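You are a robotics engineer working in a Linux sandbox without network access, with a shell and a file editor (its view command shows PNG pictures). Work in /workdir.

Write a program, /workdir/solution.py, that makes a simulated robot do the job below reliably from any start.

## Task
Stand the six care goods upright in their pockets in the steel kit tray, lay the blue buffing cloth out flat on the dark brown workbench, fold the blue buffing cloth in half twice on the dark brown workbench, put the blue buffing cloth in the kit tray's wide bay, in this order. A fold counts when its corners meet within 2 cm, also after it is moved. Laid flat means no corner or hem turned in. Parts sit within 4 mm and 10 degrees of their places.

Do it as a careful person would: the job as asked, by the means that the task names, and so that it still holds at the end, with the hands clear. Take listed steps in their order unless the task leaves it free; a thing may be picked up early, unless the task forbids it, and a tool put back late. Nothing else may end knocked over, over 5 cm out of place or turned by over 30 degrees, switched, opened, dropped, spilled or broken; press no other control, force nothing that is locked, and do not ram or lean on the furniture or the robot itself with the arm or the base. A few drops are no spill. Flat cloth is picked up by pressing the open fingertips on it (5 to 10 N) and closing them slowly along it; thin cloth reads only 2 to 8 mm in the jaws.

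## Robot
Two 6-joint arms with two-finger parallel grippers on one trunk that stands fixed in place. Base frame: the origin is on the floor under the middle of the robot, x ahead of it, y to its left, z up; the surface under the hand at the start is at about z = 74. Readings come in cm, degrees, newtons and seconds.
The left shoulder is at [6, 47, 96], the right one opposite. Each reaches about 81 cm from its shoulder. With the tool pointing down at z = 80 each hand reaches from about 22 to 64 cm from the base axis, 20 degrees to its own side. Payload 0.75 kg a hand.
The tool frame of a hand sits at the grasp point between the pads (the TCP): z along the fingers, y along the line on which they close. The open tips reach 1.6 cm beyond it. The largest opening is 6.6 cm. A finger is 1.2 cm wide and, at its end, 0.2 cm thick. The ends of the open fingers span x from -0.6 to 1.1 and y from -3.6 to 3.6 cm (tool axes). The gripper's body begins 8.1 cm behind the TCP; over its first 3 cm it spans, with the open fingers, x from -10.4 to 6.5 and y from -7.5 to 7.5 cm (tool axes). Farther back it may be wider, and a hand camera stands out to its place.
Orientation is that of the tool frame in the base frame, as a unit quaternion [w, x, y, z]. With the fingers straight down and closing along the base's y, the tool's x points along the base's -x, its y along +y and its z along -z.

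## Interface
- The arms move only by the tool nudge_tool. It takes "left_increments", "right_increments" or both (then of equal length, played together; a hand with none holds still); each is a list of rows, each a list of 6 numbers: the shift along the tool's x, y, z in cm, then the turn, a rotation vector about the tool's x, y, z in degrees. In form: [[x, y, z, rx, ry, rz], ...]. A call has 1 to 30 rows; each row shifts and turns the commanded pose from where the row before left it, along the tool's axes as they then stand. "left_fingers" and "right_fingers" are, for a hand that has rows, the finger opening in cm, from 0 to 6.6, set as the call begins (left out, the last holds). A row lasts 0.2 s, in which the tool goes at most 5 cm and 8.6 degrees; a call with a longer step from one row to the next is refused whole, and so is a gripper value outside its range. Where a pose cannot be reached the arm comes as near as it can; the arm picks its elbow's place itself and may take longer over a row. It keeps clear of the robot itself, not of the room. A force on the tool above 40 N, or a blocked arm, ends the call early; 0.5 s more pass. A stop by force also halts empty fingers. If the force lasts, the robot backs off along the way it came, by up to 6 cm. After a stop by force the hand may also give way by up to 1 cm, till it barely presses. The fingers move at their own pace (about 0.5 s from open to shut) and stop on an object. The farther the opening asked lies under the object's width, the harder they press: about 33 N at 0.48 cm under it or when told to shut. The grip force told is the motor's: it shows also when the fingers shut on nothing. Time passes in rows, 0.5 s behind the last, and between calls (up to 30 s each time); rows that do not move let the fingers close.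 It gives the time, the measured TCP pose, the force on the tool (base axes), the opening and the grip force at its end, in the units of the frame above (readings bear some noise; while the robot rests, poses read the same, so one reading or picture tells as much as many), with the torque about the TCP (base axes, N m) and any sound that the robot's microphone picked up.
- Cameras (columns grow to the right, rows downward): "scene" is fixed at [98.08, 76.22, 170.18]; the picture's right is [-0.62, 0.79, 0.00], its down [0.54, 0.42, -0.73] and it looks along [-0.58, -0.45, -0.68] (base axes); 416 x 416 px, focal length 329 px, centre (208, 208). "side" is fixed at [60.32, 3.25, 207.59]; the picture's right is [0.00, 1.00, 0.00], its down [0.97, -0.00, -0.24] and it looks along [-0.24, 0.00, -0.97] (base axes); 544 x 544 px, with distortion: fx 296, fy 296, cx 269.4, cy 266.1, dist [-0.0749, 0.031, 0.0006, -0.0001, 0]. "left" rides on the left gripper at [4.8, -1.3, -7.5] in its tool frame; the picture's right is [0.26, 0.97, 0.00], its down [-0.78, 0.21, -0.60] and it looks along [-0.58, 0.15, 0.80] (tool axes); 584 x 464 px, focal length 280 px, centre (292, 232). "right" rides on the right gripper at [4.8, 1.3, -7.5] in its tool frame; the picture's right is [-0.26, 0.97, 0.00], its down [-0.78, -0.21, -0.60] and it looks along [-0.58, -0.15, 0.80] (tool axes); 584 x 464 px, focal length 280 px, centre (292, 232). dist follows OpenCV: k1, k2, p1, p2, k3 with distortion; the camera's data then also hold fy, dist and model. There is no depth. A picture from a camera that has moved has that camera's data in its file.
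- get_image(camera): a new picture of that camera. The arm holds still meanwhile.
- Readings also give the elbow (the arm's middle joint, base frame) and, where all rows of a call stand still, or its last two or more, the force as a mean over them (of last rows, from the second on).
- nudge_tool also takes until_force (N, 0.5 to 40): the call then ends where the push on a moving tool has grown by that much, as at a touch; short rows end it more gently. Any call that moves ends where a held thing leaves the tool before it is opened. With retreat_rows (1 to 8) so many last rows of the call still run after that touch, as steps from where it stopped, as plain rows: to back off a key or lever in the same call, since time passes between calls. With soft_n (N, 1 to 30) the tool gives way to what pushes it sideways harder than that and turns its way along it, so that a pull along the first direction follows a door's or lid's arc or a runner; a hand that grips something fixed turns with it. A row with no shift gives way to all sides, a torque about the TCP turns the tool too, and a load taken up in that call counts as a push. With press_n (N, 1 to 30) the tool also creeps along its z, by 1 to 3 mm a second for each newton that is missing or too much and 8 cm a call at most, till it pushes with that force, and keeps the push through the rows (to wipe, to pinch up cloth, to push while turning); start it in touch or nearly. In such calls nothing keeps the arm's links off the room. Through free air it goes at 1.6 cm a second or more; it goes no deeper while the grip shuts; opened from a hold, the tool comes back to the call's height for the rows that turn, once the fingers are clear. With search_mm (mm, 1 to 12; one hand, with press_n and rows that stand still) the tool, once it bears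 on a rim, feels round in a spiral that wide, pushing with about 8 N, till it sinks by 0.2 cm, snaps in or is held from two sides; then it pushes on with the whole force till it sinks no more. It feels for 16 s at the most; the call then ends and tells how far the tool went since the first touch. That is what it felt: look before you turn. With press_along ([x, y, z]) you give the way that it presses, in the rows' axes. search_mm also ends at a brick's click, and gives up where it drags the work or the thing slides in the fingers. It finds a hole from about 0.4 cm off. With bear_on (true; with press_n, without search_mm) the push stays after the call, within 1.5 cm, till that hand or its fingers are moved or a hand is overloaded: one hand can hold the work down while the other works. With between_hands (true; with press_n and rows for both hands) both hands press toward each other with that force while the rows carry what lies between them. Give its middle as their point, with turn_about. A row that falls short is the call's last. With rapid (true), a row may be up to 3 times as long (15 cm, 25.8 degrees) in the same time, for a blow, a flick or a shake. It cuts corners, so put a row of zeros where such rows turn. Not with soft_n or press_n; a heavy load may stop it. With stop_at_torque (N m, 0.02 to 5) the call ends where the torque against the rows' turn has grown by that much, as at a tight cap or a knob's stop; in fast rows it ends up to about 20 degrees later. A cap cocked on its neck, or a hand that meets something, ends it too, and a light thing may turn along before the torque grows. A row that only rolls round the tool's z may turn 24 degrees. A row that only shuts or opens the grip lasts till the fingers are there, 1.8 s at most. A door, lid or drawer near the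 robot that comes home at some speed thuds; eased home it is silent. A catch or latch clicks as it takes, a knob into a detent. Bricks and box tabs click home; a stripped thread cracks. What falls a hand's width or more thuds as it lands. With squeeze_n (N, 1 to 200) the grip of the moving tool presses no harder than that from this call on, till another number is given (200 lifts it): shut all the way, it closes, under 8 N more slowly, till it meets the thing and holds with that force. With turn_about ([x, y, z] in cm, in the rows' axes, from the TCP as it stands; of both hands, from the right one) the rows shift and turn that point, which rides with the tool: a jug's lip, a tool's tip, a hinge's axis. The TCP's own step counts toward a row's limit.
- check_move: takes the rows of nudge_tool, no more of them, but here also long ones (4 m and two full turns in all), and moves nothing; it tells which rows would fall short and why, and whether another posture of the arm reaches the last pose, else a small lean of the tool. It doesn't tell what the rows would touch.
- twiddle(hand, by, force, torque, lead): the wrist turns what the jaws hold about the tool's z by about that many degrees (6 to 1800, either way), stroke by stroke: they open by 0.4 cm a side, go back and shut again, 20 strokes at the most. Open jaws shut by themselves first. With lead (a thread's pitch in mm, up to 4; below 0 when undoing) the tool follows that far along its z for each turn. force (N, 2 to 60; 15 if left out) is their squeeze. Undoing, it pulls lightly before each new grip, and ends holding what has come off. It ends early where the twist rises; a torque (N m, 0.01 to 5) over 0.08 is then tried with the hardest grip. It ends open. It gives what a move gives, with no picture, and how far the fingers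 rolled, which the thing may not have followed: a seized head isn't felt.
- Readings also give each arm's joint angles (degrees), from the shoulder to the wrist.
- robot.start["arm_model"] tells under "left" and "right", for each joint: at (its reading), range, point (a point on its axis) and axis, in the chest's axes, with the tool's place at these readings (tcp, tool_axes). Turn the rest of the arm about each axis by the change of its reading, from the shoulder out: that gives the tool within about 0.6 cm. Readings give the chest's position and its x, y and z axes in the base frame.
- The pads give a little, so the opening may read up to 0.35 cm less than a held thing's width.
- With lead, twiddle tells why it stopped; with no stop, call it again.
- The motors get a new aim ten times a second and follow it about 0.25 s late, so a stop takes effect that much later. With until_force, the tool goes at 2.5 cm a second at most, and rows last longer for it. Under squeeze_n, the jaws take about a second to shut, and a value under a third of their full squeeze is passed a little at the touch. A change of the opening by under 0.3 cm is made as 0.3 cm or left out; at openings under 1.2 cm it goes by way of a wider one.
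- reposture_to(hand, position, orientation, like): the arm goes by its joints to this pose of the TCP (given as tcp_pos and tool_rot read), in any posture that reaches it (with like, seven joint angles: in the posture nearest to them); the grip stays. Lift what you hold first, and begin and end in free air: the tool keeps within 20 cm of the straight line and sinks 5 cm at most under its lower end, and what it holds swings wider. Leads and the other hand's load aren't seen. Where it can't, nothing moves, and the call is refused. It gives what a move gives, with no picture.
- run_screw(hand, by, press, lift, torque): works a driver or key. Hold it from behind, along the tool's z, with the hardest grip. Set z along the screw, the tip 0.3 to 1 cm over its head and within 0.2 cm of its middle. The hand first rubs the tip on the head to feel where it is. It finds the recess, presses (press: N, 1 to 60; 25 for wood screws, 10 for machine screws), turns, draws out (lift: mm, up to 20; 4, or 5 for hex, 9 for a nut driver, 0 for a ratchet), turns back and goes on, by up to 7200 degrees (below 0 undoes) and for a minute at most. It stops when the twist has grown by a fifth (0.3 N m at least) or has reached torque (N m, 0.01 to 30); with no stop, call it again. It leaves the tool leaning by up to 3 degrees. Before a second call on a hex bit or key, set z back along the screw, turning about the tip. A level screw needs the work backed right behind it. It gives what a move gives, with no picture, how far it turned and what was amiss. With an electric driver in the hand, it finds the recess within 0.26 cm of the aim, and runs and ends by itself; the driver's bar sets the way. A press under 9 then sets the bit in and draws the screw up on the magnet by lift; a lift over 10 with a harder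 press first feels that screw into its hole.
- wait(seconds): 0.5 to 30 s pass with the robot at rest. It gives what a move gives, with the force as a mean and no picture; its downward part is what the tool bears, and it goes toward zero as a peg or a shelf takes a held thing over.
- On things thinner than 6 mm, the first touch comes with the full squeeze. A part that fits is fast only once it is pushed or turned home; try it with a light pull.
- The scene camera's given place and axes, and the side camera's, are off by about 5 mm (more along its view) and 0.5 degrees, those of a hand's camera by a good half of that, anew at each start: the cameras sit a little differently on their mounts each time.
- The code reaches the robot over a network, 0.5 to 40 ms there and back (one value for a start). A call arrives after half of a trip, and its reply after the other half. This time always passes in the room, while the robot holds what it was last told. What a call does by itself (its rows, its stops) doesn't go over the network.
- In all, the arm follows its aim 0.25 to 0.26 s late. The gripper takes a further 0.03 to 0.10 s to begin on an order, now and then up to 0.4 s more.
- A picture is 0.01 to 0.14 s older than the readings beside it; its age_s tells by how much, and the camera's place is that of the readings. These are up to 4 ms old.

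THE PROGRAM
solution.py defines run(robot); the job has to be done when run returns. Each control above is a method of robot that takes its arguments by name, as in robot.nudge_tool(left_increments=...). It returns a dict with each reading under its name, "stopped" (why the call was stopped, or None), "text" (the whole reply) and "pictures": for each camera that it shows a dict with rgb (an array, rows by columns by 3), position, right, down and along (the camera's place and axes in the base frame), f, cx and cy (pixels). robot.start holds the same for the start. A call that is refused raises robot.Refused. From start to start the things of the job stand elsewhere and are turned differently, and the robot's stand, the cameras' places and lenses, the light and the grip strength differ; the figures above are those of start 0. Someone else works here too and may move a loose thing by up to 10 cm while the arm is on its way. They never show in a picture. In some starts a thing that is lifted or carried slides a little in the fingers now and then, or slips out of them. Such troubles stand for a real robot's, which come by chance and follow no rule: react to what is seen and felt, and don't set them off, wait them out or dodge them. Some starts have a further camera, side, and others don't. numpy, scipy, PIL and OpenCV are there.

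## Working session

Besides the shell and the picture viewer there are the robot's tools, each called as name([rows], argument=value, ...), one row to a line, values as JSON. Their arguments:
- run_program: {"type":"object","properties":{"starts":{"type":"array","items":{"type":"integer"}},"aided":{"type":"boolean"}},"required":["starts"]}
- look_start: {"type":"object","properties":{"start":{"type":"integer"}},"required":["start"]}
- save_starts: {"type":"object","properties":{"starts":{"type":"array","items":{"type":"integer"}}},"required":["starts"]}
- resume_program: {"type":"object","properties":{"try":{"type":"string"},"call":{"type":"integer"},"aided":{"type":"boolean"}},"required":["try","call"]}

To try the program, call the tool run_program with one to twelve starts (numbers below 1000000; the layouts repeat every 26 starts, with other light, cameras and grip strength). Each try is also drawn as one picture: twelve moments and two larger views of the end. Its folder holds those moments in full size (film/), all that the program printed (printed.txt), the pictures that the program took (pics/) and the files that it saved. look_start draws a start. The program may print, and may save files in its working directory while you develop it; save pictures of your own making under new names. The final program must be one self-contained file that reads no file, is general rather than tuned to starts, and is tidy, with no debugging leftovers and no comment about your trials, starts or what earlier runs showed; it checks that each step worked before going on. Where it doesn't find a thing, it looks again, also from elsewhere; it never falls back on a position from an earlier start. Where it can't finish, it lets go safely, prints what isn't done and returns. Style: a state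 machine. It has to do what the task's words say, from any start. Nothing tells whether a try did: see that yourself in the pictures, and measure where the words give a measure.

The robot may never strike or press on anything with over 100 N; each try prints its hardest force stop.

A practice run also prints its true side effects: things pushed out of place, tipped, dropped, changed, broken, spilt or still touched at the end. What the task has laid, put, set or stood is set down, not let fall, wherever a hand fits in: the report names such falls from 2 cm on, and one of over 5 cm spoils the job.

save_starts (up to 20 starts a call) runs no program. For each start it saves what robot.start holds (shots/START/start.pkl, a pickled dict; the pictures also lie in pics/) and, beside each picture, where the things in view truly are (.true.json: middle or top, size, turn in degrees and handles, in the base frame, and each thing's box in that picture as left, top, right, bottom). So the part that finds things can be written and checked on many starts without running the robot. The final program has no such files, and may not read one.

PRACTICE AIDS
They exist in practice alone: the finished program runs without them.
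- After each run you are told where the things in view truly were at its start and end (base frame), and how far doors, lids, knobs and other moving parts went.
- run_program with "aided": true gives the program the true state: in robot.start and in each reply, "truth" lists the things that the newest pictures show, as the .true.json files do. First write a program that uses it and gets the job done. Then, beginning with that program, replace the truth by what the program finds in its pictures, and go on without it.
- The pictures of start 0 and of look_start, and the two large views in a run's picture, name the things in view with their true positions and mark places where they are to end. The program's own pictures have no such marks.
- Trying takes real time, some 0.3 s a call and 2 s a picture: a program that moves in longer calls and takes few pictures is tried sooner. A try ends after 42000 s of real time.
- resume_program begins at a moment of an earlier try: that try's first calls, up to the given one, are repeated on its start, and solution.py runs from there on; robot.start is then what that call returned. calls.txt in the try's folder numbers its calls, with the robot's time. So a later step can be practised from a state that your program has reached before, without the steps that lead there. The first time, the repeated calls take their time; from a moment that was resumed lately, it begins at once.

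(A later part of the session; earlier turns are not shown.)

```bash
cd /workdir && cat src/h_job.py src/dev2.py
```

```text
# ---------------------------------------------------------------- the job

# x, y, z, heading of the camera, lean
SURVEY_POSES = ((42, 20, 106, -25, 20), (40, 50, 106, 10, 20), (40, 8, 108, -90, 10), (34, 8, 108, -150, -15))
MORE_SURVEY_POSES = ((50, 35, 104, 0, 10), (36, 50, 106, -90, 0), (40, 20, 106, 90, 0), (36, 30, 106, 180, -10))
RIGHT_POSES = ((40, -12, 104, 45, 0), (36, -25, 102, -40, -10), (40, -14, 102, 140, 0), (44, -4, 100, 30, 30),
               (34, -18, 106, -110, 0))


class Job:
    """The state machine. Each state is a method that returns the next one."""

    def __init__(self, robot):
        self.body = Body(robot)
        self.left, self.right = self.body.arms
        self.calibration = self.world = self.grain = self.blank = None
        self.transfer = self.held = None
        self.attempts = collections.Counter()

    def run(self):
        state = self.wake
        while state:
            try:
                state = state()
            except Trouble as trouble:
                state = self.recover(state, trouble)

    def attempt(self, what, limit):
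        """Count a try at something; false once it has been tried too often."""
        self.attempts[what] += 1
        return self.attempts[what] <= limit

    def visit(self, arm, poses):
        """Look from those of the poses, all high above the bench, that are in reach."""
        views = []
        for x, y, z, yaw, lean in poses:
            q = arm.joints_for(Pose([x, y, z], pointing_down(yaw, lean)), np.zeros(6))
            if q is not None:
                self.body.travel(arm, q, fingers=OPEN)
                views.append(self.body.look(arm))
        return views

    # getting to know the bench and the arms

    def wake(self):
        for arm in self.body.arms:
            self.body.synchronise(arm)
        return self.find_tray

    def guess_tray(self):
        """The tray's rough place by the fixed cameras, or by the left hand's if they do not show it well."""
        for arm in self.body.arms:
            self.body.park(arm)
        guesses = [search_tray(self.body.picture(camera)) for camera in self.body.fixed_cameras]
        if max(score for score, _ in guesses) < 0.3 or not self.attempt("tray by the fixed cameras", 2):
            self.attempts["tray by the fixed cameras"] = 0
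            guesses = [search_tray(view) for view in self.visit(self.left, MORE_SURVEY_POSES)]
        return max(guesses, key=lambda guess: guess[0])[1]

    def find_tray(self):
        for arm in self.body.arms:
            arm.errors[:] = 0
        self.calibration = Calibration(self.body.arms, self.guess_tray())
        return self.calibrate_left

    def calibrate_left(self):
        """Learn the left arm's faults from how it sees the tray from several sides."""
        arm, calibration = self.left, self.calibration
        self.blank = self.body.look(arm)
        views, options, good = [self.blank], calibration.viewpoints(arm, self.blank), 0
        while good < 5:
            if not options or len(views) > good + 3:
                raise Trouble("the tray is not where it was seen")
            q, _ = options.pop(int(np.argmax([calibration.gain(arm, *option) for option in options])))
            self.body.travel(arm, q, fingers=OPEN)
            views.append(self.body.look(arm))
            align_view(views[-1], calibration.tray)
            share, information = fit_view(views[-1], calibration.tray)
            good += share > 0.7 and calibration.add(arm, views[-1], information)
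        arm.mount = fit_mount(arm, views)
        self.world = World(calibration.tray)
        return self.survey

    def calibrate_right(self):
        """Learn the right arm's faults from the bench's mottle, as the left hand's camera charted it."""
        arm = self.right
        self.body.park(self.left)
        views, good = self.visit(arm, RIGHT_POSES), 0
        for view in views:
            view.pose = arm.camera_at(view.q)[0]
            matches, information = fit_to_bench(view, self.grain)
            good += matches >= 12 and self.calibration.add(arm, view, information, of_tray=False)
        if good < 3:
            raise Trouble("the right hand's camera does not know the bench again")
        arm.mount = fit_mount(arm, views)
        self.body.park(arm)
        return self.choose

    def locate_tray(self):
        """Look at the whole tray with the empty left hand, and find it anew if it has been moved. Returns the view."""
        arm, world = self.left, self.world
        self.body.park(self.right)
        for tries in range(4):
            places = list(itertools.islice(arm.viewpoints(world.tray.apply([STRIP / 2, 0, FOAM]), (28, 33, 38), 87), 8))
            if not places:
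                break
            self.body.travel(arm, places[tries * 3 % len(places)], fingers=OPEN)
            view = self.body.look(arm)
            world.tray_touched()
            if world.track_tray(view):
                return view
            world.move_tray(search_tray(view, world.tray.p[:2] - 34, world.tray.p[:2] + 34)[1])
            world.tray_touched(3)
            if world.track_tray(view):
                return view
            world.move_tray(self.guess_tray())
        raise Trouble("the tray is not found")

    # the goods

    def seated(self, view, pocket):
        """The good that a view shows standing in a pocket, or None."""
        world, view = self.world, copy.copy(view)
        thing = world.in_pocket(pocket)
        seat, distance = thing.pose, norm(thing.middle - view.pose.p)
        for other in world.things:
            if other.pocket not in (None, pocket) and norm(other.middle - view.pose.p) < distance:
                view.hide(other.points, 2)
        if view.shows(view.project(thing.points[thing.points[:, 2] > FOAM])).mean() < 0.5:
            return None
        thing.fit(view, np.eye(3), (0.2, 0.2, 0.4, 2, 2, 2), 0.5)
        miss = seat.twist_to(thing.pose)
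        P('  seated', pocket, '%.2f %.2f' % (thing.score, thing.sharpness), miss)
        return thing if thing.score > 0.62 and norm(miss[:2]) < 0.7 and miss[2] < 0.6 and norm(miss[3:5]) < 9 else None

    def identify(self, views):
        """Work out from the views which goods stand in their pockets and where the others are."""
        world = self.world
        world.things = [world.in_pocket(pocket) for pocket in range(len(POCKETS))
                        if any(self.seated(view, pocket) for view in views)]
        for name, kind in KINDS.items():
            placed = [thing for thing in world.things if thing.kind is kind]
            lacking, loose = sum(pocket[0] == name for pocket in POCKETS) - len(placed), []
            for upright in (True, False):
                if sum(thing.score > 0.8 for thing in loose) < lacking:
                    for level, view in itertools.product((BENCH, FLOOR, FOAM), views):
                        loose += spot(view, kind, lambda p: world.on_bench(p) and world.level_at(p) == level, level, upright)
                    loose = [thing for thing in distinct(loose) if thing.score > 0.6
                             and all(norm(thing.middle - other.middle) > 3 for other in placed)]
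            world.things += loose[:lacking]

    def survey(self):
        """Find the tray and all the goods, in their pockets or not."""
        views = [self.locate_tray()] + self.visit(self.left, SURVEY_POSES)
        if self.grain is None:
            grains = [bench_grain(view) for view in views]
            self.grain = sum(grain for grain, _ in grains) / np.maximum(sum(bare for _, bare in grains), 1)
        self.identify(views)
        if len(self.world.things) < len(POCKETS):
            views += self.visit(self.left, MORE_SURVEY_POSES)
            self.identify(views)
        self.world.chart(views)
        for t in self.world.things: P(t.kind.name, t.pocket, round(t.score, 2), t.middle, round(heading(t.pose.R[:, 0])), t.upright)
        return self.choose if self.right.mount is not self.right.given_mount else self.calibrate_right

    def choose(self):
        loose = [thing for thing in self.world.things if thing.pocket is None and self.attempts[thing.kind.name] < 14]
        self.transfer = plan_next(self.world, self.body.arms, loose)
        if self.transfer is None:
            done = sum(thing.pocket is not None for thing in self.world.things) == len(POCKETS)
            return self.finish if done or not self.attempt("look for more goods", 2) else self.survey
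        self.attempts[self.transfer.thing.kind.name] += 1
        t = self.transfer; P('PLAN', t.thing.kind.name, t.arm.side, 'lean', t.lean, 'askew', t.askew, 'width', t.width, 'pocket', t.pocket, t.thing.middle, '->', t.target.p, 'cost %.1f' % t.cost)
        return self.approach

    def approach(self):
        """Bring the open hand near the thing and look at it closely."""
        transfer, body = self.transfer, self.body
        arm, thing = transfer.arm, transfer.thing
        body.park(body.other(arm))
        body.rise(arm)
        body.travel(arm, transfer.viewpoint(self.blank), 85, transfer.wide)
        view, before = body.look(arm), thing.pose
        others = spot(view, thing.kind, lambda p: norm(p - thing.middle) < 4, thing.points[:, 2].min(), thing.upright)
        thing.refit(view)
        P('  close look %.2f' % thing.score, before.twist_to(thing.pose), [round(o.score, 2) for o in others])
        if others and others[0].score > max(thing.score + 0.03, 0.7):
            thing.pose = others[0].pose
            return self.choose
        if thing.score < 0.55:
            raise Trouble("the %s is not where it was seen" % thing.kind.name)
        if any(arm.joints_for(tool, transfer.joints) is None for tool in transfer.way_in()):
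            return self.choose
        return self.grip

    def grip(self):
        """Lower the fingers round the thing, shut them and lift it a little."""
        transfer, body = self.transfer, self.body
        arm, thing = transfer.arm, transfer.thing
        high, standoff, tool = transfer.way_in()
        body.travel(arm, arm.joints_for(high, transfer.joints), 85)
        body.move(arm, [standoff], 2.0)
        body.settle([arm], 0.4)
        view = body.look(arm)
        P('  standoff %.2f %.2f' % (view.shows(view.project(thing.points)).mean(), thing.agreement(view)))
        if view.shows(view.project(thing.points)).mean() > 0.5 and thing.agreement(view) < 0.35:
            raise Trouble("the %s is not under the hand" % thing.kind.name)
        body.move(arm, [tool], 1.0)
        before = thing.pose
        thing.fit(body.look(arm), np.eye(3), (1, 1, 0.2, 0.3, 0.3, 5 * bool(thing.kind.symmetry) + 0.1), 0.6)
        P('  at grasp %.2f %.2f' % (thing.score, thing.sharpness), before.twist_to(thing.pose), 'tool miss', arm.tool.twist_to(thing.pose @ transfer.approach))
        if thing.score < 0.45:
            raise Trouble("the %s is not between the fingers" % thing.kind.name)
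        tool = thing.pose @ transfer.approach
        if norm(arm.tool.p - tool.p) > 0.3 and arm.joints_for(tool) is not None:
            body.move(arm, [tool], 0.6, free=False)
            body.settle([arm], 0.3)
        body.fingers([arm], 0.0, squeeze_n=thing.kind.squeeze)
        P('  gripped', arm.opening, arm.grip, arm.tool.twist_to(tool))
        if not transfer.width - 0.6 < arm.opening < transfer.width + 0.5 + abs(transfer.askew) / 20:
            raise Trouble("the fingers did not close on the %s" % thing.kind.name)
        if transfer.askew:
            thing.pose = resting(thing.kind, about_z(transfer.askew) @ thing.pose.R, thing.middle[:2]).pose
            return self.release
        self.held = transfer.grasp.inverse()
        body.move(arm, [arm.tool_at(arm.goal).shifted(3.0 * UP)], 1.0, free=False)
        self.look_at_held()
        return self.carry

    def holds(self):
        return self.held is not None and self.transfer.arm.opening > self.transfer.width - 0.7

    def look_at_held(self):
        """Measure how the thing sits in the fingers; returns the view."""
        arm, kind = self.transfer.arm, self.transfer.thing.kind
        if not self.holds():
            raise Trouble("the %s has left the fingers" % kind.name)
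        view, tool = self.body.look(arm), arm.tool
        thing = Thing(kind, tool @ self.held).refit_held(view, tool)
        before = self.held
        if thing.score > 0.45:
            self.held = tool.inverse() @ thing.pose
        LOG[-1]['held'] = (kind.name, thing.pose.p, thing.pose.R)
        P('  held %.2f %.2f' % (thing.score, thing.sharpness), before.twist_to(self.held), arm.opening)
        view.hide(thing.points, 5)
        return view

    def carry(self):
        transfer = self.transfer
        arm = transfer.arm
        end = (transfer.target @ self.held.inverse()).shifted((3.6 if transfer.pocket is not None else 2.0) * UP)
        self.body.move(arm, transfer.path(self.world, arm.tool_at(arm.goal), end, self.held), 2.2)
        return self.set_down if transfer.pocket is None else self.seat

    def set_down(self):
        """Stand the held thing on the bench."""
        transfer, body = self.transfer, self.body
        arm, kind = transfer.arm, transfer.thing.kind
        self.look_at_held()
        tool = transfer.target @ self.held.inverse()
        body.move(arm, [tool.shifted(1.0 * UP)], 1.2)
        body.settle([arm], 0.3)
        body.move(arm, [tool.shifted(-0.35 * UP)], 0.4, free=False)
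        transfer.thing.pose = resting(kind, transfer.target.R, (arm.tool @ self.held).apply(kind.middle)[:2]).pose
        P('  set down', (arm.tool @ self.held).p, arm.force)
        return self.release

    def seat(self):
        """Line the held thing up over its pocket by sight and ease it in, a corner first."""
        transfer, body, world = self.transfer, self.body, self.world
        arm, place = transfer.arm, world.tray.inverse() @ transfer.target
        tool_for = lambda pose: seat @ pose @ self.held.inverse()
        straight = lambda height: tool_for(Pose(height * UP, np.eye(3)))
        height = lambda: seat.local((arm.tool @ self.held).p)[2]
        seat = transfer.target
        for tries in range(5):
            world.tray_touched(1.0 if tries else 0.5)
            sighting = world.track_tray(self.look_at_held())
            for rise in (7, 12):
                if (not sighting or sighting[1] > 0.12) and arm.joints_for(straight(rise)) is not None:
                    body.move(arm, [straight(rise)], 2.0)
                    sighting = world.track_tray(self.look_at_held()) or sighting
            if not sighting:
                raise Trouble("the tray is not where it was seen")
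            seat, transfer.target = sighting[0] @ place, world.tray @ place
            entries = transfer.entries(world, self.held)
            if not entries:
                break
            above, *inward = entries[tries // 2 % len(entries)]
            body.move(arm, [tool_for(above.shifted(0.8 * UP))], 1.6)
            body.move(arm, [tool_for(above)], 0.5)
            sighting = world.track_tray(self.look_at_held()) or sighting
            seat = sighting[0] @ place
            P('  ABOVE', len(entries), turn_of(above.R), (seat.inverse() @ arm.tool @ self.held).twist_to(above), 'doubt %.2f' % sighting[1])
            body.move(arm, [tool_for(inward[0])], 0.3, free=False)
            P('  DIP', (seat.inverse() @ arm.tool @ self.held).twist_to(inward[0]), arm.force)
            body.move(arm, [tool_for(pose) for pose in inward[1:]], 0.35, free=False)
            self.look_at_held()
            P('  UPRIGHT', (seat.inverse() @ arm.tool @ self.held).twist_to(inward[-1]), arm.force)
            if height() < 1.55 and (arm.tool @ self.held).R[2, 2] > 0.985:
                lowest = max(0.05, FOAM + 0.1 - straight(0).apply(finger_points(1, 0))[:, 2].min())
                body.move(arm, [straight(0.7), straight(min(lowest, 0.7))], 0.4, free=False)
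                P('  HOME %.2f' % lowest, (seat.inverse() @ arm.tool @ self.held).p, arm.force)
                if height() < lowest + 0.6:
                    transfer.thing.pose, transfer.thing.pocket = transfer.target, transfer.pocket
                    return self.release
            body.move(arm, [arm.tool_at(arm.goal).shifted(2.4 * UP)], 0.6, free=False)
        raise Trouble("the %s does not go into its pocket" % transfer.thing.kind.name)

    def release(self):
        """Let go and back off; what was put in a pocket is checked."""
        transfer, body = self.transfer, self.body
        arm = transfer.arm
        body.fingers([arm], transfer.wide if transfer.pocket is None else transfer.loose)
        self.held = None
        body.move(arm, [transfer.standoff(arm.tool_at(arm.goal))], 1.2, free=False)
        body.rise(arm)
        if transfer.pocket is not None:
            body.fingers([arm], OPEN)
            close = body.look(arm)
            views = (close, self.locate_tray())
            P('  TRUE', [(t['centre'], t['yaw'], t['tilt']) for t in true(transfer.thing.kind.name)], self.world.tray.p)
            if not any(self.seated(view, transfer.pocket) for view in views):
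                raise Trouble("the %s does not sit in its pocket" % transfer.thing.kind.name)
        return self.choose

    def put_aside(self):
        """Stand the held thing somewhere on the bench, to be taken anew."""
        transfer = copy.copy(self.transfer)
        arm = transfer.arm
        foot = (arm.tool @ self.held).apply(transfer.thing.kind.points)[:, 2].min()
        self.body.move(arm, [arm.tool_at(arm.goal).shifted(max(RIM + 0.4 - foot, 0) * UP)], 0.8, free=False)
        self.look_at_held()
        transfer.thing.pose, transfer.joints = arm.tool @ self.held, arm.goal
        transfer.grasp = transfer.approach = self.held.inverse()
        transfer = plan_standing(self.world, [transfer], self.left.shoulder[:2])
        if transfer is None:
            raise Trouble("there is no place to stand the %s" % self.transfer.thing.kind.name)
        self.transfer = transfer
        return self.carry

    # when a step fails

    def recover(self, state, trouble):
        P('TROUBLE', state.__name__, trouble)
        if not self.attempt("trouble", 6):
            return None
        if self.holds():
            return self.put_aside
        return self.back_off

    def back_off(self):
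        """Open the hands, lift them clear and look at everything anew."""
        self.held = None
        for arm in self.body.arms:
            if arm.tool.p[2] < 90 and self.transfer and arm is self.transfer.arm:
                self.body.fingers([arm], max(arm.opening, self.transfer.loose))
            self.body.rise(arm)
        return self.survey if self.world else self.find_tray

    def finish(self):
        P('DONE', [t.pocket for t in self.world.things])
        for arm in self.body.arms:
            self.body.rise(arm)
            self.body.park(arm)


def run(robot):
    Job(robot).run()


import pickle, time
LOG=[]; OUT=open('out.txt','w'); T0=time.time()
np.set_printoptions(linewidth=200,suppress=True,precision=2)
class Spy:
    def __init__(s,r): s.r=r; s.start=r.start; s.Refused=r.Refused; s.clock=r.start.get('clock',0); s.truth=r.start.get('truth'); s.n=0; s.last=r.start; SPY.append(s)
    def __getattr__(s,name):
        def call(**k):
            try: r=getattr(s.r,name)(**k)
            except s.Refused as e: P('REFUSED',name,str(e)[:200]); s.n+=1; raise
            s.n+=1; s.clock=r.get('clock',s.clock); s.truth=r.get('truth',s.truth)
            if 'clock' in r: s.last=r
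            if r.get('stopped'): P('STOPPED',name,r['stopped'])
            return r
        return call
SPY=[]
def P(*a): print('[%d %.0fs]'%(SPY[0].n,SPY[0].clock),*a,file=OUT,flush=True)
def true(name): return [t for t in (SPY[0].truth or []) if name in t['name']]
_look=Body.look
def look(self,arm):
    v=_look(self,arm); v.n=SPY[0].n
    LOG.append(dict(n=SPY[0].n,side=arm.side,q=arm.q.copy(),pose=(v.pose.p,v.pose.R),mount=(arm.mount.p,arm.mount.R),opening=arm.opening,truth=SPY[0].truth,errors=arm.errors.copy(),tint=v.bench_tint))
    return v
Body.look=look
STOPS=[]
_send=Body.send
def send(self,rows,fingers=None,**o):
    b={a:a.q.copy() for a in rows}; _send(self,rows,fingers,**o)
    for a in rows: STOPS.append(dict(n=SPY[0].n,side=a.side,before=b[a],q=a.q.copy(),goal=a.goal.copy(),aim=a.aim.copy(),drift=a.drift.copy(),loads=a.loads(a.q),give=a.give.copy(),rows=len(rows[a]),force=a.force.copy()))
Body.send=send
def dump(**k): pickle.dump(dict(log=LOG,stops=STOPS,start={a:b for a,b in SPY[0].start.items() if a!='pictures'},**k),open('log.pkl','wb'))
def keep(job,name):
    r,b=job.body.robot,job.blank; job.body.robot=None; job.blank=None
    def strip(o): return {k:v for k,v in o.__dict__.items()}
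    pickle.dump((SPY[0].n,job),open(name,'wb')); job.body.robot,job.blank=r,b
    P('KEPT',name,'call',SPY[0].n)
class Loader(pickle.Unpickler):
    def find_class(s,m,n):
        return globals()[n] if n in globals() and not m.startswith(('numpy','collections','scipy')) else super().find_class(m,n)
def revive(robot,path):
    n,job=Loader(open(path,'rb')).load(); job.body.robot=robot; robot.n=n
    return job
def run(robot):
    robot=Spy(robot); job=Job(robot)
    try: job.run(); keep(job,'job.pkl')
    except Exception:
        import traceback; P(traceback.format_exc()); print('EXC')
    P('real',time.time()-T0)
    dump(tray=job.calibration.places[-1] if job.calibration else None)
```

```bash
cd /workdir && cat src/d_tray.py
```

```text
# ---------------------------------------------------------------- the tray

FLOOR, FOAM, RIM = 74.4, 76.4, 76.8
TRAY_HALF = vec(13.4, 12.3)
STRIP, STRIP_EDGE = -9.637, -6.126
# kind of thing, middle in the tray's frame, half sizes (one for a round pocket)
POCKETS = (("brush", vec(STRIP, 9.755), (2.92, 0.92)), ("block", vec(STRIP, 5.53), (2.62, 1.52)),
           ("jar", vec(STRIP, -4.117), (2.52,)), ("bar", vec(STRIP - 1.91, 1.21), (1.22, 1.22)),
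           ("bar", vec(STRIP + 1.91, 1.21), (1.22, 1.22)), ("bottle", vec(STRIP, -9.545), (1.72,)))


def level_frame(x, y, yaw):
    return Pose([x, y, 0.0], about_z(yaw))


def tray_edges():
    """Edge points in the tray's frame, the directions in which each drops off, and which belong to the rim."""
    rows = []

    def straight(middle, drop, half, z, step, rim=False):
        rows.extend((np.append(middle + t * drop[::-1], z), np.append(drop, 0), rim)
                    for t in np.linspace(-half, half, int(2 * half / step) + 1))

    for _, middle, half in POCKETS:
        if len(half) == 1:
            for angle in np.linspace(0, 360, int(18 * half[0]), endpoint=False):
                rows.append((np.append(middle, FOAM) + half[0] * direction(angle), -direction(angle), False))
        else:
            for out in (vec(1, 0), vec(-1, 0), vec(0, 1), vec(0, -1)):
                straight(middle + out * half, -out, 0.8 * np.abs(out[::-1]) @ half, FOAM, 0.3)
    straight(vec(STRIP_EDGE, 0), vec(1, 0), 11.0, FOAM, 0.4)
    for out in (vec(1, 0), vec(-1, 0), vec(0, 1), vec(0, -1)):
        straight(out * TRAY_HALF, out, np.abs(out[::-1]) @ TRAY_HALF - 1.4, RIM, 0.7, True)
    return [np.array(column) for column in zip(*rows)]


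EDGE_POINTS, EDGE_DROPS, EDGE_IS_RIM = tray_edges()


def edge_field(view, points):
    """Edge directions (cosine and sine of the doubled angle) of the picture resampled at a raster of points."""
    pixels = view.project(points)
    shown = cv2.erode(view.shows(pixels).astype(np.uint8), np.ones((5, 5), np.uint8))
    shade = sample(view.shade, pixels)
    gx, gy = cv2.Sobel(shade, -1, 1, 0) / 8, cv2.Sobel(shade, -1, 0, 1) / 8
    size = np.hypot(gx, gy) + 1e-6
    weight = np.minimum(size / 0.07, 1) * shown / size ** 2
    return [cv2.GaussianBlur(weight * part, (0, 0), 1.3) for part in (gx * gx - gy * gy, 2 * gx * gy)]


def match_edges(field, cells, normals):
    """Best score and shift (in cells) of an outline over an edge field."""
    low = np.floor(cells.min(0))
    index = np.round(cells - low).astype(int)
    score = 0
    for plane, values in zip(field, (normals[:, 0] ** 2 - normals[:, 1] ** 2, 2 * normals[:, 0] * normals[:, 1])):
        pattern = np.zeros(index.max(0)[::-1] + 1, np.float32)
        np.add.at(pattern, (index[:, 1], index[:, 0]), values)
        score = score + cv2.matchTemplate(plane, pattern, cv2.TM_CCORR)
    _, best, _, place = cv2.minMaxLoc(score)
    return best / len(cells), place - low


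def search_tray(view, low=(8, -45), high=(85, 90), cell=0.3):
    """The tray's likeliest frame within a region, and its score."""
    chart = Chart(low, high, cell)
    field = edge_field(view, chart.points(FOAM + 0.2))
    best = (0.0, None)
    for yaw in np.arange(0, 360, 3):
        spin = about_z(yaw)[:2, :2]
        score, shift = match_edges(field, EDGE_POINTS[:, :2] @ spin.T / cell, EDGE_DROPS[:, :2] @ spin.T)
        if score > best[0]:
            best = (score, level_frame(*chart.places(shift), yaw))
    return best


def align_view(view, tray):
    """Turn and shift a roughly known camera so that the tray's edges fall near their image."""
    middle = tray.apply([STRIP / 2, 0, FOAM])
    distance = norm(middle - view.pose.p)
    along = (middle - view.pose.p) / distance
    right = unit(np.cross(view.pose.R[:, 1], along))
    facing = Pose(view.pose.p, np.column_stack([right, np.cross(along, right), along]))
    flatten = lambda points: facing.local(points)[:, :2] / facing.local(points)[:, 2:] * distance
    points = tray.apply(EDGE_POINTS)
    flat = flatten(points)
    tangents = flatten(points + 0.05 * np.cross(EDGE_DROPS, UP) @ tray.R.T) - flat
    normals = tangents[:, ::-1] * vec(1, -1) / np.linalg.norm(tangents, axis=1)[:, None]
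    margin = 4 + 0.2 * distance
    chart = Chart(flat.min(0) - margin, flat.max(0) + margin, distance / 200, facing)
    field = edge_field(view, chart.points(distance))
    best = (-1.0,)
    for roll in np.arange(-9, 9.1, 1.5):
        for scale in (0.92, 0.96, 1.0, 1.04, 1.08):
            spin = about_z(roll)[:2, :2]
            cells = chart.cells(scale * flat @ spin.T)
            score, shift = match_edges(field, cells, normals @ spin.T)
            if score > best[0]:
                best = (score, chart.places(cells + shift))
    seen = view.project(facing.apply(np.column_stack([best[1], np.full(len(flat), distance)])))
    shown, start = view.shows(seen), view.pose
    misses = lambda x: (view.pixels(start.moved(x).local(points)) - seen)[shown].ravel() / 20
    view.pose = start.moved(robust_fit(misses, np.zeros(6), spread(2, 2, 2, 5, 5, 5), 6)[0])


def visible_edges(view, tray):
    """The tray's edge points that make clean edges in a view: points, pixels, normals, and where the far side is darker."""
    points, drops = tray.apply(EDGE_POINTS), EDGE_DROPS @ tray.R.T
    pixels, normals = view.normals(points, np.cross(drops, UP), drops)
    wall = ((view.project(points - 2 * UP) - pixels) * normals).sum(1)
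    clean = np.where(EDGE_IS_RIM, wall < -2, (wall < 0.5) | (wall > 4)) & view.shows(pixels, 8)
    return points[clean], pixels[clean], normals[clean], (EDGE_IS_RIM | (wall > 0.5))[clean]


def fit_view(view, tray, sureness=spread(3, 3, 3, 8, 8, 8), reaches=(8, 6, 4, 3, 3)):
    """Move the view's camera until the tray's edges fit. Returns the share that fits and the pose's information."""
    start, fault = view.pose, np.zeros(6)
    for reach in reaches:
        points, pixels, normals, darker = visible_edges(view, tray)
        if len(points) < 10:
            return 0.0, None
        steps, values = profiles(view.shade, pixels, normals, reach + 1)
        rise = values[:, 2:] - values[:, :-2]
        light = np.exp(values)
        offsets, found = peaks(steps[1:-1], np.where(darker[:, None], -rise, np.abs(rise)), 0.045, 0.12,
                               np.abs(light[:, 2:] - light[:, :-2]))
        edges = pixels + offsets[:, None] * normals

        def misses(x):
            return ((view.pixels(start.moved(x).local(points)) - edges) * normals).sum(1)[found] / (reach / 5)

        fault, miss, information = robust_fit(misses, fault, sureness)
        view.pose = start.moved(fault)
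    return float((np.abs(miss) < 1.3).sum() / len(points)), information


def edge_information(view, tray):
    """The information that the tray's edges would give about the camera's pose in this view."""
    points, pixels, normals, _ = visible_edges(view, tray)
    if len(points) < 0.6 * len(EDGE_POINTS):
        return None
    misses = lambda x: ((view.pixels(view.pose.moved(x).local(points)) - pixels) * normals).sum(1) / 0.6
    return robust_fit(misses, np.zeros(6), np.eye(6), 1)[2]


# ---------------------------------------------------------------- the bench

BENCH_CHART = Chart((14, -70), (90, 85), 0.2)


def bench_grain(view):
    """The bench's mottle on the chart as a view shows it, and where the bench is bare."""
    points = BENCH_CHART.points(BENCH)
    pixels = view.project(points)
    steep = view.pose.p[2] - BENCH > 0.55 * np.linalg.norm(points - view.pose.p, axis=2)
    plain = cv2.GaussianBlur(sample(view.likeness("bench"), pixels), (0, 0), 1.5) > 0.6
    bare = cv2.erode((plain & steep & view.shows(pixels)).astype(np.float32), np.ones((5, 5)))
    shade = sample(view.shade, pixels)
    fine, coarse = (cv2.GaussianBlur(shade * bare, (0, 0), width) / (cv2.GaussianBlur(bare, (0, 0), width) + 1e-4)
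                    for width in (1.5, 6))
    return np.clip(fine - coarse, -0.08, 0.08) * bare, bare


def fit_to_bench(view, grain):
    """Move the view's camera until the bench's mottle matches the known one. Returns the matches and their information."""
    start, fault, half = view.pose, np.zeros(6), 18
    for reach, noises in ((30, (30, 10, 4)), (8, (3, 1.5)), (4, (1.0,))):
        own, bare = bench_grain(view)
        cells, shifts = [], []
        for row in range(half + reach, BENCH_CHART.shape[0] - half - reach, half):
            for column in range(half + reach, BENCH_CHART.shape[1] - half - reach, half):
                around = lambda image, size: image[row - size:row + size + 1, column - size:column + size + 1]
                if around(bare, half).mean() < 0.8 or (around(grain, half) != 0).mean() < 0.7:
                    continue
                scores = cv2.matchTemplate(around(grain, half + reach), around(own, half), cv2.TM_CCOEFF_NORMED)
                _, best, _, (x, y) = cv2.minMaxLoc(scores[1:-1, 1:-1])
                if best > 0.55:
                    lines = np.array([scores[y + 1, x:x + 3], scores[y:y + 3, x + 1]])
                    finer = (lines[:, 2] - lines[:, 0]) / (2 * np.maximum(2 * best - lines[:, 0] - lines[:, 2], 1e-4))
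                    cells.append((column, row))
                    shifts.append(vec(x, y) + 1 - reach + np.clip(finer, -1, 1))
        if len(cells) < 10:
            return 0, None
        on_bench = lambda cells: np.column_stack([BENCH_CHART.places(cells), np.full(len(cells), BENCH)])
        pixels, points = view.project(on_bench(cells)), on_bench(np.add(cells, shifts))
        for noise in noises:
            misses = lambda x: (view.pixels(start.moved(x).local(points)) - pixels).ravel() / noise
            fault, miss, information = robust_fit(misses, fault, spread(2, 2, 2, 5, 5, 5))
        view.pose = start.moved(fault)
    return int((np.hypot(*miss.reshape(-1, 2).T) < 1.5).sum()), information


# ---------------------------------------------------------------- calibration

class Calibration:
    """Both arms' errors and the tray's place, fitted to all sightings. Place 0 is the bench's, which stays put."""

    def __init__(self, arms, tray):
        self.arms = arms
        self.sightings = []
        self.places = [np.zeros(3)]
        self.doubt = None
        self.relocate(tray)

    @property
    def tray(self):
        return level_frame(*self.places[-1])

    def relocate(self, tray):
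        """The tray stands somewhere new; earlier sightings keep their own place."""
        self.places.append(vec(*tray.p[:2], heading(tray.R[:, 0])))
        self.solve()

    def equation(self, arm, q, place):
        """Predicted camera pose, slope of a sighting's miss in all unknowns, and the scatter from joint play."""
        camera, own = arm.camera_at(q)
        size = len(arm.errors)
        slope = np.zeros((6, 2 * size + 3 * len(self.places)))
        first = size * self.arms.index(arm)
        slope[:, first:first + size] = -own
        first = 2 * size + 3 * place
        slope[:2, first:first + 2] = np.eye(2)
        slope[:, first + 2] = np.append(np.radians(np.cross(UP, camera.p - np.append(self.places[place][:2], 0))), UP)
        play = own[:, :6] * Arm.JOINT_PLAY
        return camera, slope, play @ play.T + 0.03 ** 2 * np.eye(6)

    def solve(self):
        """Refit everything; returns the worst sighting's squared miss."""
        sureness = spread(*Arm.ERROR_SPREAD, *Arm.ERROR_SPREAD, *[1e-3] * 3, *[5.0] * (3 * len(self.places) - 3))
        worst = 0.0
        for _ in range(4):
            information, worst = sureness.copy(), 0.0
            pull = sureness @ np.concatenate([arm.errors for arm in self.arms] + [np.zeros(3 * len(self.places))])
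            for arm, q, place, seen, scatter in self.sightings:
                camera, slope, play = self.equation(arm, q, place)
                miss = camera.twist_to(level_frame(*self.places[place]) @ seen)
                weight = np.linalg.inv(scatter + play)
                information += slope.T @ weight @ slope
                pull += slope.T @ weight @ miss
                worst = max(worst, miss @ weight @ miss)
            self.doubt = np.linalg.inv(information)
            step = -self.doubt @ pull
            for unknown in [arm.errors for arm in self.arms] + self.places:
                unknown += step[:len(unknown)]
                step = step[len(unknown):]
        return worst

    def add(self, arm, view, information, of_tray=True):
        """Take in a view that was fitted to the tray or the bench; drops it and returns False if it contradicts the rest."""
        place = len(self.places) - 1 if of_tray else 0
        self.sightings.append((arm, view.q, place, level_frame(*self.places[place]).inverse() @ view.pose,
                               np.linalg.inv(information + 1e-3 * np.eye(6))))
        if self.solve() < 40:
            return True
        self.sightings.pop()
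        self.solve()
        return False

    def gain(self, arm, q, information):
        """How much a sighting from joint readings q would tell."""
        _, slope, play = self.equation(arm, q, len(self.places) - 1)
        scatter = play + np.linalg.inv(information + 1e-3 * np.eye(6))
        return np.linalg.slogdet(scatter + slope @ self.doubt @ slope.T)[1] - np.linalg.slogdet(scatter)[1]

    def viewpoints(self, arm, blank, count=90):
        """Safe joint readings from which the hand's camera sees the tray, each with what it would tell."""
        random = np.random.default_rng(len(self.sightings))
        tray, view, found = self.tray, copy.copy(blank), []
        middle = tray.apply([STRIP / 2, 0, FOAM])
        for _ in range(4000):
            place = vec(random.uniform(25, 60), random.uniform(-25, 75), random.uniform(95, 114))
            along = unit(middle - place)
            right = unit(np.cross(random.normal(size=3), along))
            R = np.column_stack([right, np.cross(along, right), along]) @ turn(random.uniform((-20, 0, 0), (20, 25, 0)))
            tool = Pose(place - R @ arm.mount.p, R)
            if not 22 < norm(middle - place) < 80 or R[2, 2] > -0.25 or tool.apply(GRIPPER)[:, 2].min() < 90:
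                continue
            q = arm.joints_for(tool, arm.model.at * vec(1, 1, 1, 0, 1, 0))
            if q is None or abs(q[3]) > 70 or abs(q[5]) > 130 or q[4] < 20 or tool.p[0] < 24:
                continue
            view.pose = arm.camera_at(q)[0]
            information = edge_information(view, tray)
            if information is not None:
                found.append((q, information))
                if len(found) == count:
                    break
        return found
```

```bash
cd /workdir && cat src/e_goods.py an.py
```

```text
# ---------------------------------------------------------------- the goods

PAD = vec(0.35, 0.0, 0.6)


def block_points(half_x, half_y, low, high, radius):
    """A box with rounded edges."""
    bulges = [unit(v) for v in box_points((0, 1), (0, 1), (0, 1))[1:]]
    core = vec(half_x, half_y, (high - low) / 2) - radius
    return np.array([signs * (core + radius * bulge) + (low + high) / 2 * UP
                     for signs in box_points((-1, 1), (-1, 1), (-1, 1)) for bulge in bulges])


def round_points(*rings):
    """A turned shape from (radius, height) rings."""
    return np.array([radius * direction(angle) + z * UP for radius, z in rings for angle in range(0, 360, 10)])


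def solid_distances(points, half, round_about_z=False):
    """Signed distances from a box or cylinder about the origin."""
    beyond = np.abs(points) - half
    if round_about_z:
        beyond = np.column_stack([np.hypot(points[:, 0], points[:, 1]) - half[0], beyond[:, 2]])
    return np.linalg.norm(np.maximum(beyond, 0), axis=1) + np.minimum(beyond.max(1), 0)


class Kind:
    """A sort of good: convex coloured parts stacked along z from its foot."""

    def __init__(self, name, size, grips, symmetry, key, parts, squeeze=32):
        self.name, self.size, self.symmetry, self.key, self.parts = name, vec(*size), symmetry, key, parts
        self.squeeze = squeeze
        self.grip, self.high_grip = grips
        self.points = np.vstack([points for _, points in parts])
        self.middle = size[2] / 2 * UP

    def postures(self, upright):
        """The ways it can rest on the bench."""
        if upright:
            return [about_z(yaw) for yaw in range(0, self.symmetry or 1, 15)]
        tips = [(0, 90, 0)] + [(90, 0, 0)] * (self.symmetry == 180) + [(180, 0, 0)] * (self.name in ("jar", "brush"))
        return [about_z(yaw) @ turn(tip) for tip in tips for yaw in range(0, 360, 20)]


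KINDS = {kind.name: kind for kind in (
    Kind("brush", (5.6, 1.6, 5.0), (3.3, 3.4), 180, "cream",
         [("wood", block_points(2.8, 0.8, 0, 3.5, 0.25)), ("cream", block_points(2.55, 0.62, 3.5, 5.0, 0.02))]),
    Kind("block", (5.0, 2.8, 4.6), (3.4, 3.8), 180, "pink", [("pink", block_points(2.5, 1.4, 0, 4.6, 0.35))]),
    Kind("jar", (4.9, 4.9, 4.0), (3.35, 3.45), 0, "yellow",
         [("yellow", round_points((2.31, 0), (2.41, 0.1), (2.41, 2.9))), (None, round_points((2.45, 2.9), (2.45, 3.98))),
          ("yellow", round_points((2.0, 4.0)))]),
    Kind("bar", (2.2, 2.2, 6.2), (4.7, 5.3), 90, "green", [("green", block_points(1.1, 1.1, 0, 6.2, 0.2))]),
    Kind("bottle", (3.2, 3.2, 8.8), (4.4, 5.6), 0, "red",
         [("white", round_points((1.3, 0), (1.51, 0.09), (1.6, 0.3), (1.6, 2.6))),
          ("red", round_points((1.6, 2.6), (1.6, 5.6))), ("white", round_points((1.6, 5.6), (1.6, 6.15), (0.8, 7.1))),
          ("red", round_points((1.07, 7.3), (1.07, 8.7), (0.97, 8.8)))], squeeze=22))}


class Thing:
    """One good at a pose; `pocket` is the number of the pocket that it stands in, if any."""

    def __init__(self, kind, pose, pocket=None):
        self.kind, self.pose, self.pocket = kind, pose, pocket
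        self.score = self.sharpness = 0.0

    @property
    def middle(self):
        return self.pose.apply(self.kind.middle)

    @property
    def points(self):
        return self.pose.apply(self.kind.points)

    @property
    def upright(self):
        return self.pose.R[2, 2] > 0.9

    def distances(self, points):
        """How far each point is from its body."""
        return solid_distances(self.pose.local(points) - self.kind.middle, self.kind.size / 2, not self.kind.symmetry)

    def drawn(self, view):
        """Its parts as the camera sees them, the farthest first: colour, outline corners (own frame) and their pixels."""
        eye = self.pose.local(view.pose.p)[2]
        drawn = []
        for colour, points in sorted(self.kind.parts, key=lambda part: -abs(part[1][:, 2].mean() - eye)
                                     + np.ptp(part[1][:, 2]) / 2):
            if self.pocket is not None:
                points = np.maximum(points, (-9, -9, FOAM - FLOOR))
            pixels = view.project(self.pose.apply(points))
            hull = cv2.convexHull(pixels.astype(np.float32), returnPoints=False)[:, 0]
            drawn.append((colour, points[hull], pixels[hull]))
        return drawn

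    def agreement(self, view):
        """How well its colours fill its outline and end there, from 0 to 1."""
        drawn = self.drawn(view)
        corners = np.vstack([pixels for _, _, pixels in drawn])
        margin = int(3 + 0.08 * np.ptp(corners, axis=0).max())
        low, high = (np.clip(edge, 0, view.size).astype(int) for edge in (corners.min(0) - margin, corners.max(0) + margin))
        if (high - low < 3).any():
            return 0.0
        window = np.s_[low[1]:high[1], low[0]:high[0]]
        labels = np.zeros((high - low)[::-1], np.uint8)
        for number, (_, _, pixels) in enumerate(drawn, 1):
            cv2.fillConvexPoly(labels, np.round((pixels - low) * 16).astype(np.int32), number, shift=4)
        shown = view.hidden[window] == 0
        ring = (cv2.dilate(labels, np.ones((2 * margin + 1,) * 2, np.uint8)) > 0) & (labels == 0) & shown
        area = matched = 0.0
        for number, (colour, _, _) in enumerate(drawn, 1):
            if colour:
                inside = (labels == number) & shown
                area += inside.sum()
                matched += view.likeness(colour)[window][inside].sum()
        spilled = sum(view.likeness(colour)[window][ring].sum() for colour in {part[0] for part in drawn} - {None, "white"})
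        return float(matched / max(area + spilled, 0.25 * cv2.contourArea(cv2.convexHull(corners.astype(np.float32))), 1))

    def edges(self, view, reach):
        """Points of its outline (own frame), and where and across which normal the picture shows each."""
        drawn, found = self.drawn(view), []
        for number, (colour, corners, pixels) in enumerate(drawn):
            if colour is None or len(corners) < 3:
                continue
            sides = np.roll(pixels, -1, 0) - pixels
            lengths = np.linalg.norm(sides, axis=1) + 1e-9
            places = np.interp(np.linspace(0, lengths.sum(), int(np.clip(lengths.sum() / 3, 24, 90)), endpoint=False),
                               np.append(0, np.cumsum(lengths)), np.arange(len(lengths) + 1))
            index, share = places.astype(int), places[:, None] % 1
            points = corners[index] * (1 - share) + np.roll(corners, -1, 0)[index] * share
            world, normals = self.pose.apply(points), (sides / lengths[:, None])[index, ::-1] * vec(1, -1)
            at = view.project(world)
            aside = normals @ view.pose.R[:, :2].T * (4 * view.pose.local(world)[:, 2:] / view.focal[0])
            free = view.frames(at, reach + 2) & ~view.covered(world + aside) & ~view.covered(world - aside)
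            for _, _, nearer in drawn[number + 1:]:
                outline = nearer.astype(np.float32)
                free &= np.array([cv2.pointPolygonTest(outline, tuple(p), True) < -1.5 for p in at])
            steps, likeness = profiles(view.likeness(colour), at, normals, reach + 1)
            colours = profiles(view.smooth, at, normals, reach + 1)[1]
            offsets, seen = peaks(steps[1:-1], likeness[:, :-2] - likeness[:, 2:], 0.15, 0.3,
                                  np.linalg.norm(colours[:, 2:] - colours[:, :-2], axis=2))
            found.append([values[free & seen] for values in (points, at + offsets[:, None] * normals, normals)])
        return [np.vstack(values) for values in zip(*found)]

    def fit(self, view, axes, deviations, slack=1.0):
        """Refit its pose to the picture, given how far it may be off along and about `axes`; `slack` is in cm."""
        start, middle = self.pose, self.middle
        centred = Pose(middle, axes).inverse() @ start
        posed = lambda x: Pose(middle, axes) @ Pose(x[:3], turn(x[3:])) @ centred
        scale = view.focal[0] / max(view.pose.local(middle)[2], 5.0)
        fault = np.zeros(6)
        for share in (1.0, 0.6, 0.35, 0.2, 0.0):
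            reach = int(np.clip(slack * share * scale, 3, 30))
            points, edges, normals = self.edges(view, reach)
            self.sharpness = 0.0
            if len(points) < 12:
                break
            misses = lambda x: ((view.project(posed(x).apply(points)) - edges) * normals).sum(1) / (reach / 3)
            fault, miss, _ = robust_fit(misses, fault, spread(*deviations), 3)
            self.sharpness = float((np.abs(miss) < 1.5).mean())
            self.pose = posed(fault)
        self.score = self.agreement(view)
        return self

    def refit(self, view, slack=1.0):
        """Refit it as standing or lying on a level surface."""
        return self.fit(view, np.eye(3), (1.5, 1.5, 0.03, 0.1, 0.1, 20), slack)

    def refit_held(self, view, tool):
        """Refit it between the fingers, where it may have slid along them or swung round."""
        fitted = lambda thing: thing.fit(view, tool.R, (0.4, 0.1, 0.4, 0.7, 5, 0.7), 0.7)
        start, pad = self.pose, Pose(tool.apply(PAD), tool.R)
        if fitted(self).score > 0.8 and self.sharpness > 0.9:
            return self
        guesses = [Thing(self.kind, pad @ Pose(slide, turn((0, swing, 0))) @ pad.inverse() @ start)
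                   for swing in range(-45, 46, 15) for slide in box_points((-0.8, 0, 0.8), (0,), (-0.8, 0, 0.8))]
        guesses = sorted(guesses, key=lambda guess: -guess.agreement(view))[:4]
        return max([self] + [fitted(guess) for guess in guesses],
                   key=lambda thing: thing.score + 0.4 * thing.sharpness + 0.02 * (thing is self))


def resting(kind, R, xy, level=BENCH):
    """A thing that rests with the axes R, its middle above xy."""
    return Thing(kind, Pose(np.append(xy - (R @ kind.middle)[:2], level - (kind.points @ R[2]).min()), R))


def spot(view, kind, within, level=BENCH, upright=True):
    """Things of a kind that a view shows resting on a level where `within(point)` holds, the clearest first."""
    mask = cv2.morphologyEx((view.likeness(kind.key) > 0.5).astype(np.uint8) * (1 - view.hidden), cv2.MORPH_OPEN,
                            np.ones((2, 2), np.uint8))
    _, _, stats, centres = cv2.connectedComponentsWithStats(mask)
    things = []
    for area, centre in zip(stats[1:, 4], centres[1:]):
        place = view.on_level(centre, level + 2.5)[0]
        size = area * (view.pose.local(place)[2] / view.focal[0]) ** 2
        if area < 6 or not 1.0 < size < 70 or not within(place):
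            continue
        guesses = []
        for R in kind.postures(upright):
            rested = resting(kind, R, np.zeros(2), level)
            for colour, points in kind.parts:
                if colour == kind.key:
                    anchor = rested.pose.apply(points.mean(0))
                    guesses.append(Thing(kind, rested.pose.shifted(view.on_level(centre, anchor[2])[0] - anchor)))
        for guess in guesses:
            guess.score = guess.agreement(view)
        guesses = sorted((guess for guess in guesses if guess.score > 0.25), key=lambda guess: -guess.score)
        things += [guess.refit(view) for guess in guesses[:2 if upright else 5]]
    return distinct(things)


def distinct(things):
    """The best of the things that claim the same place."""
    kept = []
    for thing in sorted(things, key=lambda thing: -thing.score):
        if all(norm(thing.middle - other.middle) > 3.0 for other in kept):
            kept.append(thing)
    return kept
import sys,pickle,json,glob,os
for _f in sorted(glob.glob('/workdir/src/[a-z]_*.py')): exec(compile(open(_f).read(),_f,'exec'))
np.set_printoptions(linewidth=200,suppress=True,precision=2)
def load(d):
    st,log=pickle.load(open(f'runs/{d}/log.pkl','rb'))
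    chest=Pose(st['chest position'],np.array(st['chest axes']).T)
    K={h:Kinematics(st['arm_model'][h],chest) for h in('left','right')}
    return st,log,K
def rd(r,h): return Pose(r[h+'_tcp_pos'],from_quaternion(r[h+'_tool_rot']))
def shot(s):
    st=pickle.load(open(f'shots/{s}/start.pkl','rb')); th={}
    for f in sorted(glob.glob(f'shots/{s}/pics/*.true.json')):
        for t in json.load(open(f))['things']: th[(t['name'],tuple(t.get('centre',t.get('top'))))]=t
    return st,list(th.values())
def named(th,n): return [t for t in th if t['name']==n]
def save(f,rgb): cv2.imwrite('v/'+f,np.ascontiguousarray(rgb[:,:,::-1]),[cv2.IMWRITE_JPEG_QUALITY,92])
def grid(ims,cols):
    ims=list(ims)
    while len(ims)%cols: ims.append(ims[0]*0)
    return np.vstack([np.hstack(ims[i:i+cols]) for i in range(0,len(ims),cols)])
def hand_views(d):
    L=pickle.load(open(f'runs/{d}/log.pkl','rb')); out=[]
    fs=sorted([f[:-4] for f in glob.glob(f'runs/{d}/pics/*.png') if f.endswith(('_left.png','_right.png'))],key=lambda f:int(os.path.basename(f).split('_')[0]))
    fs=fs[-len(L['log']):]
    for e,f in zip(L['log'],fs):
        assert f.endswith(e['side'])
        j=json.load(open(f+'.json')); j['rgb']=cv2.imread(f+'.png')[:,:,::-1]
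        v=View(j); v.given=v.pose; v.pose=Pose(*e['pose']); v.q=e['q']; v.e=e; v.bench_tint=e.get('tint',v.bench_tint); v.f=f; v.n=e['n']; v.side=e['side']
        v.tool=v.pose@Pose(*e['mount']).inverse()
        for side in(-1,1): v.hide(v.tool.apply(finger_points(side,e['opening'])),6)
        out.append(v)
    return L,out
TRUE={'bottle':'polish bottle','jar':'wax jar','bar':'buffing bar','block':'scouring block','brush':'hand brush'}
def draw(im,v,t,col=(0,255,255),k=1,off=(0,0)):
    for c,_,px in t.drawn(v): cv2.polylines(im,[np.round(((px+0.5-off)*k-0.5)*16).astype(np.int32)],True,col,1,cv2.LINE_AA,4)
def crop(v,ts,size=260,r=6.0,c=None):
    c=ts[0].middle if c is None else c; p=v.project(c); r=v.focal[0]*r/v.pose.local(c)[2]; k=size/2/r; off=p+0.5-r
    im=cv2.warpAffine(v.rgb,np.array([[k,0,(0.5-off[0])*k-0.5],[0,k,(0.5-off[1])*k-0.5]]),(size,size),flags=cv2.INTER_CUBIC)
    im=(255*(im/255.)**0.75).astype(np.uint8)
    for t in ts: draw(im,v,t,k=k,off=off)
    return im
```

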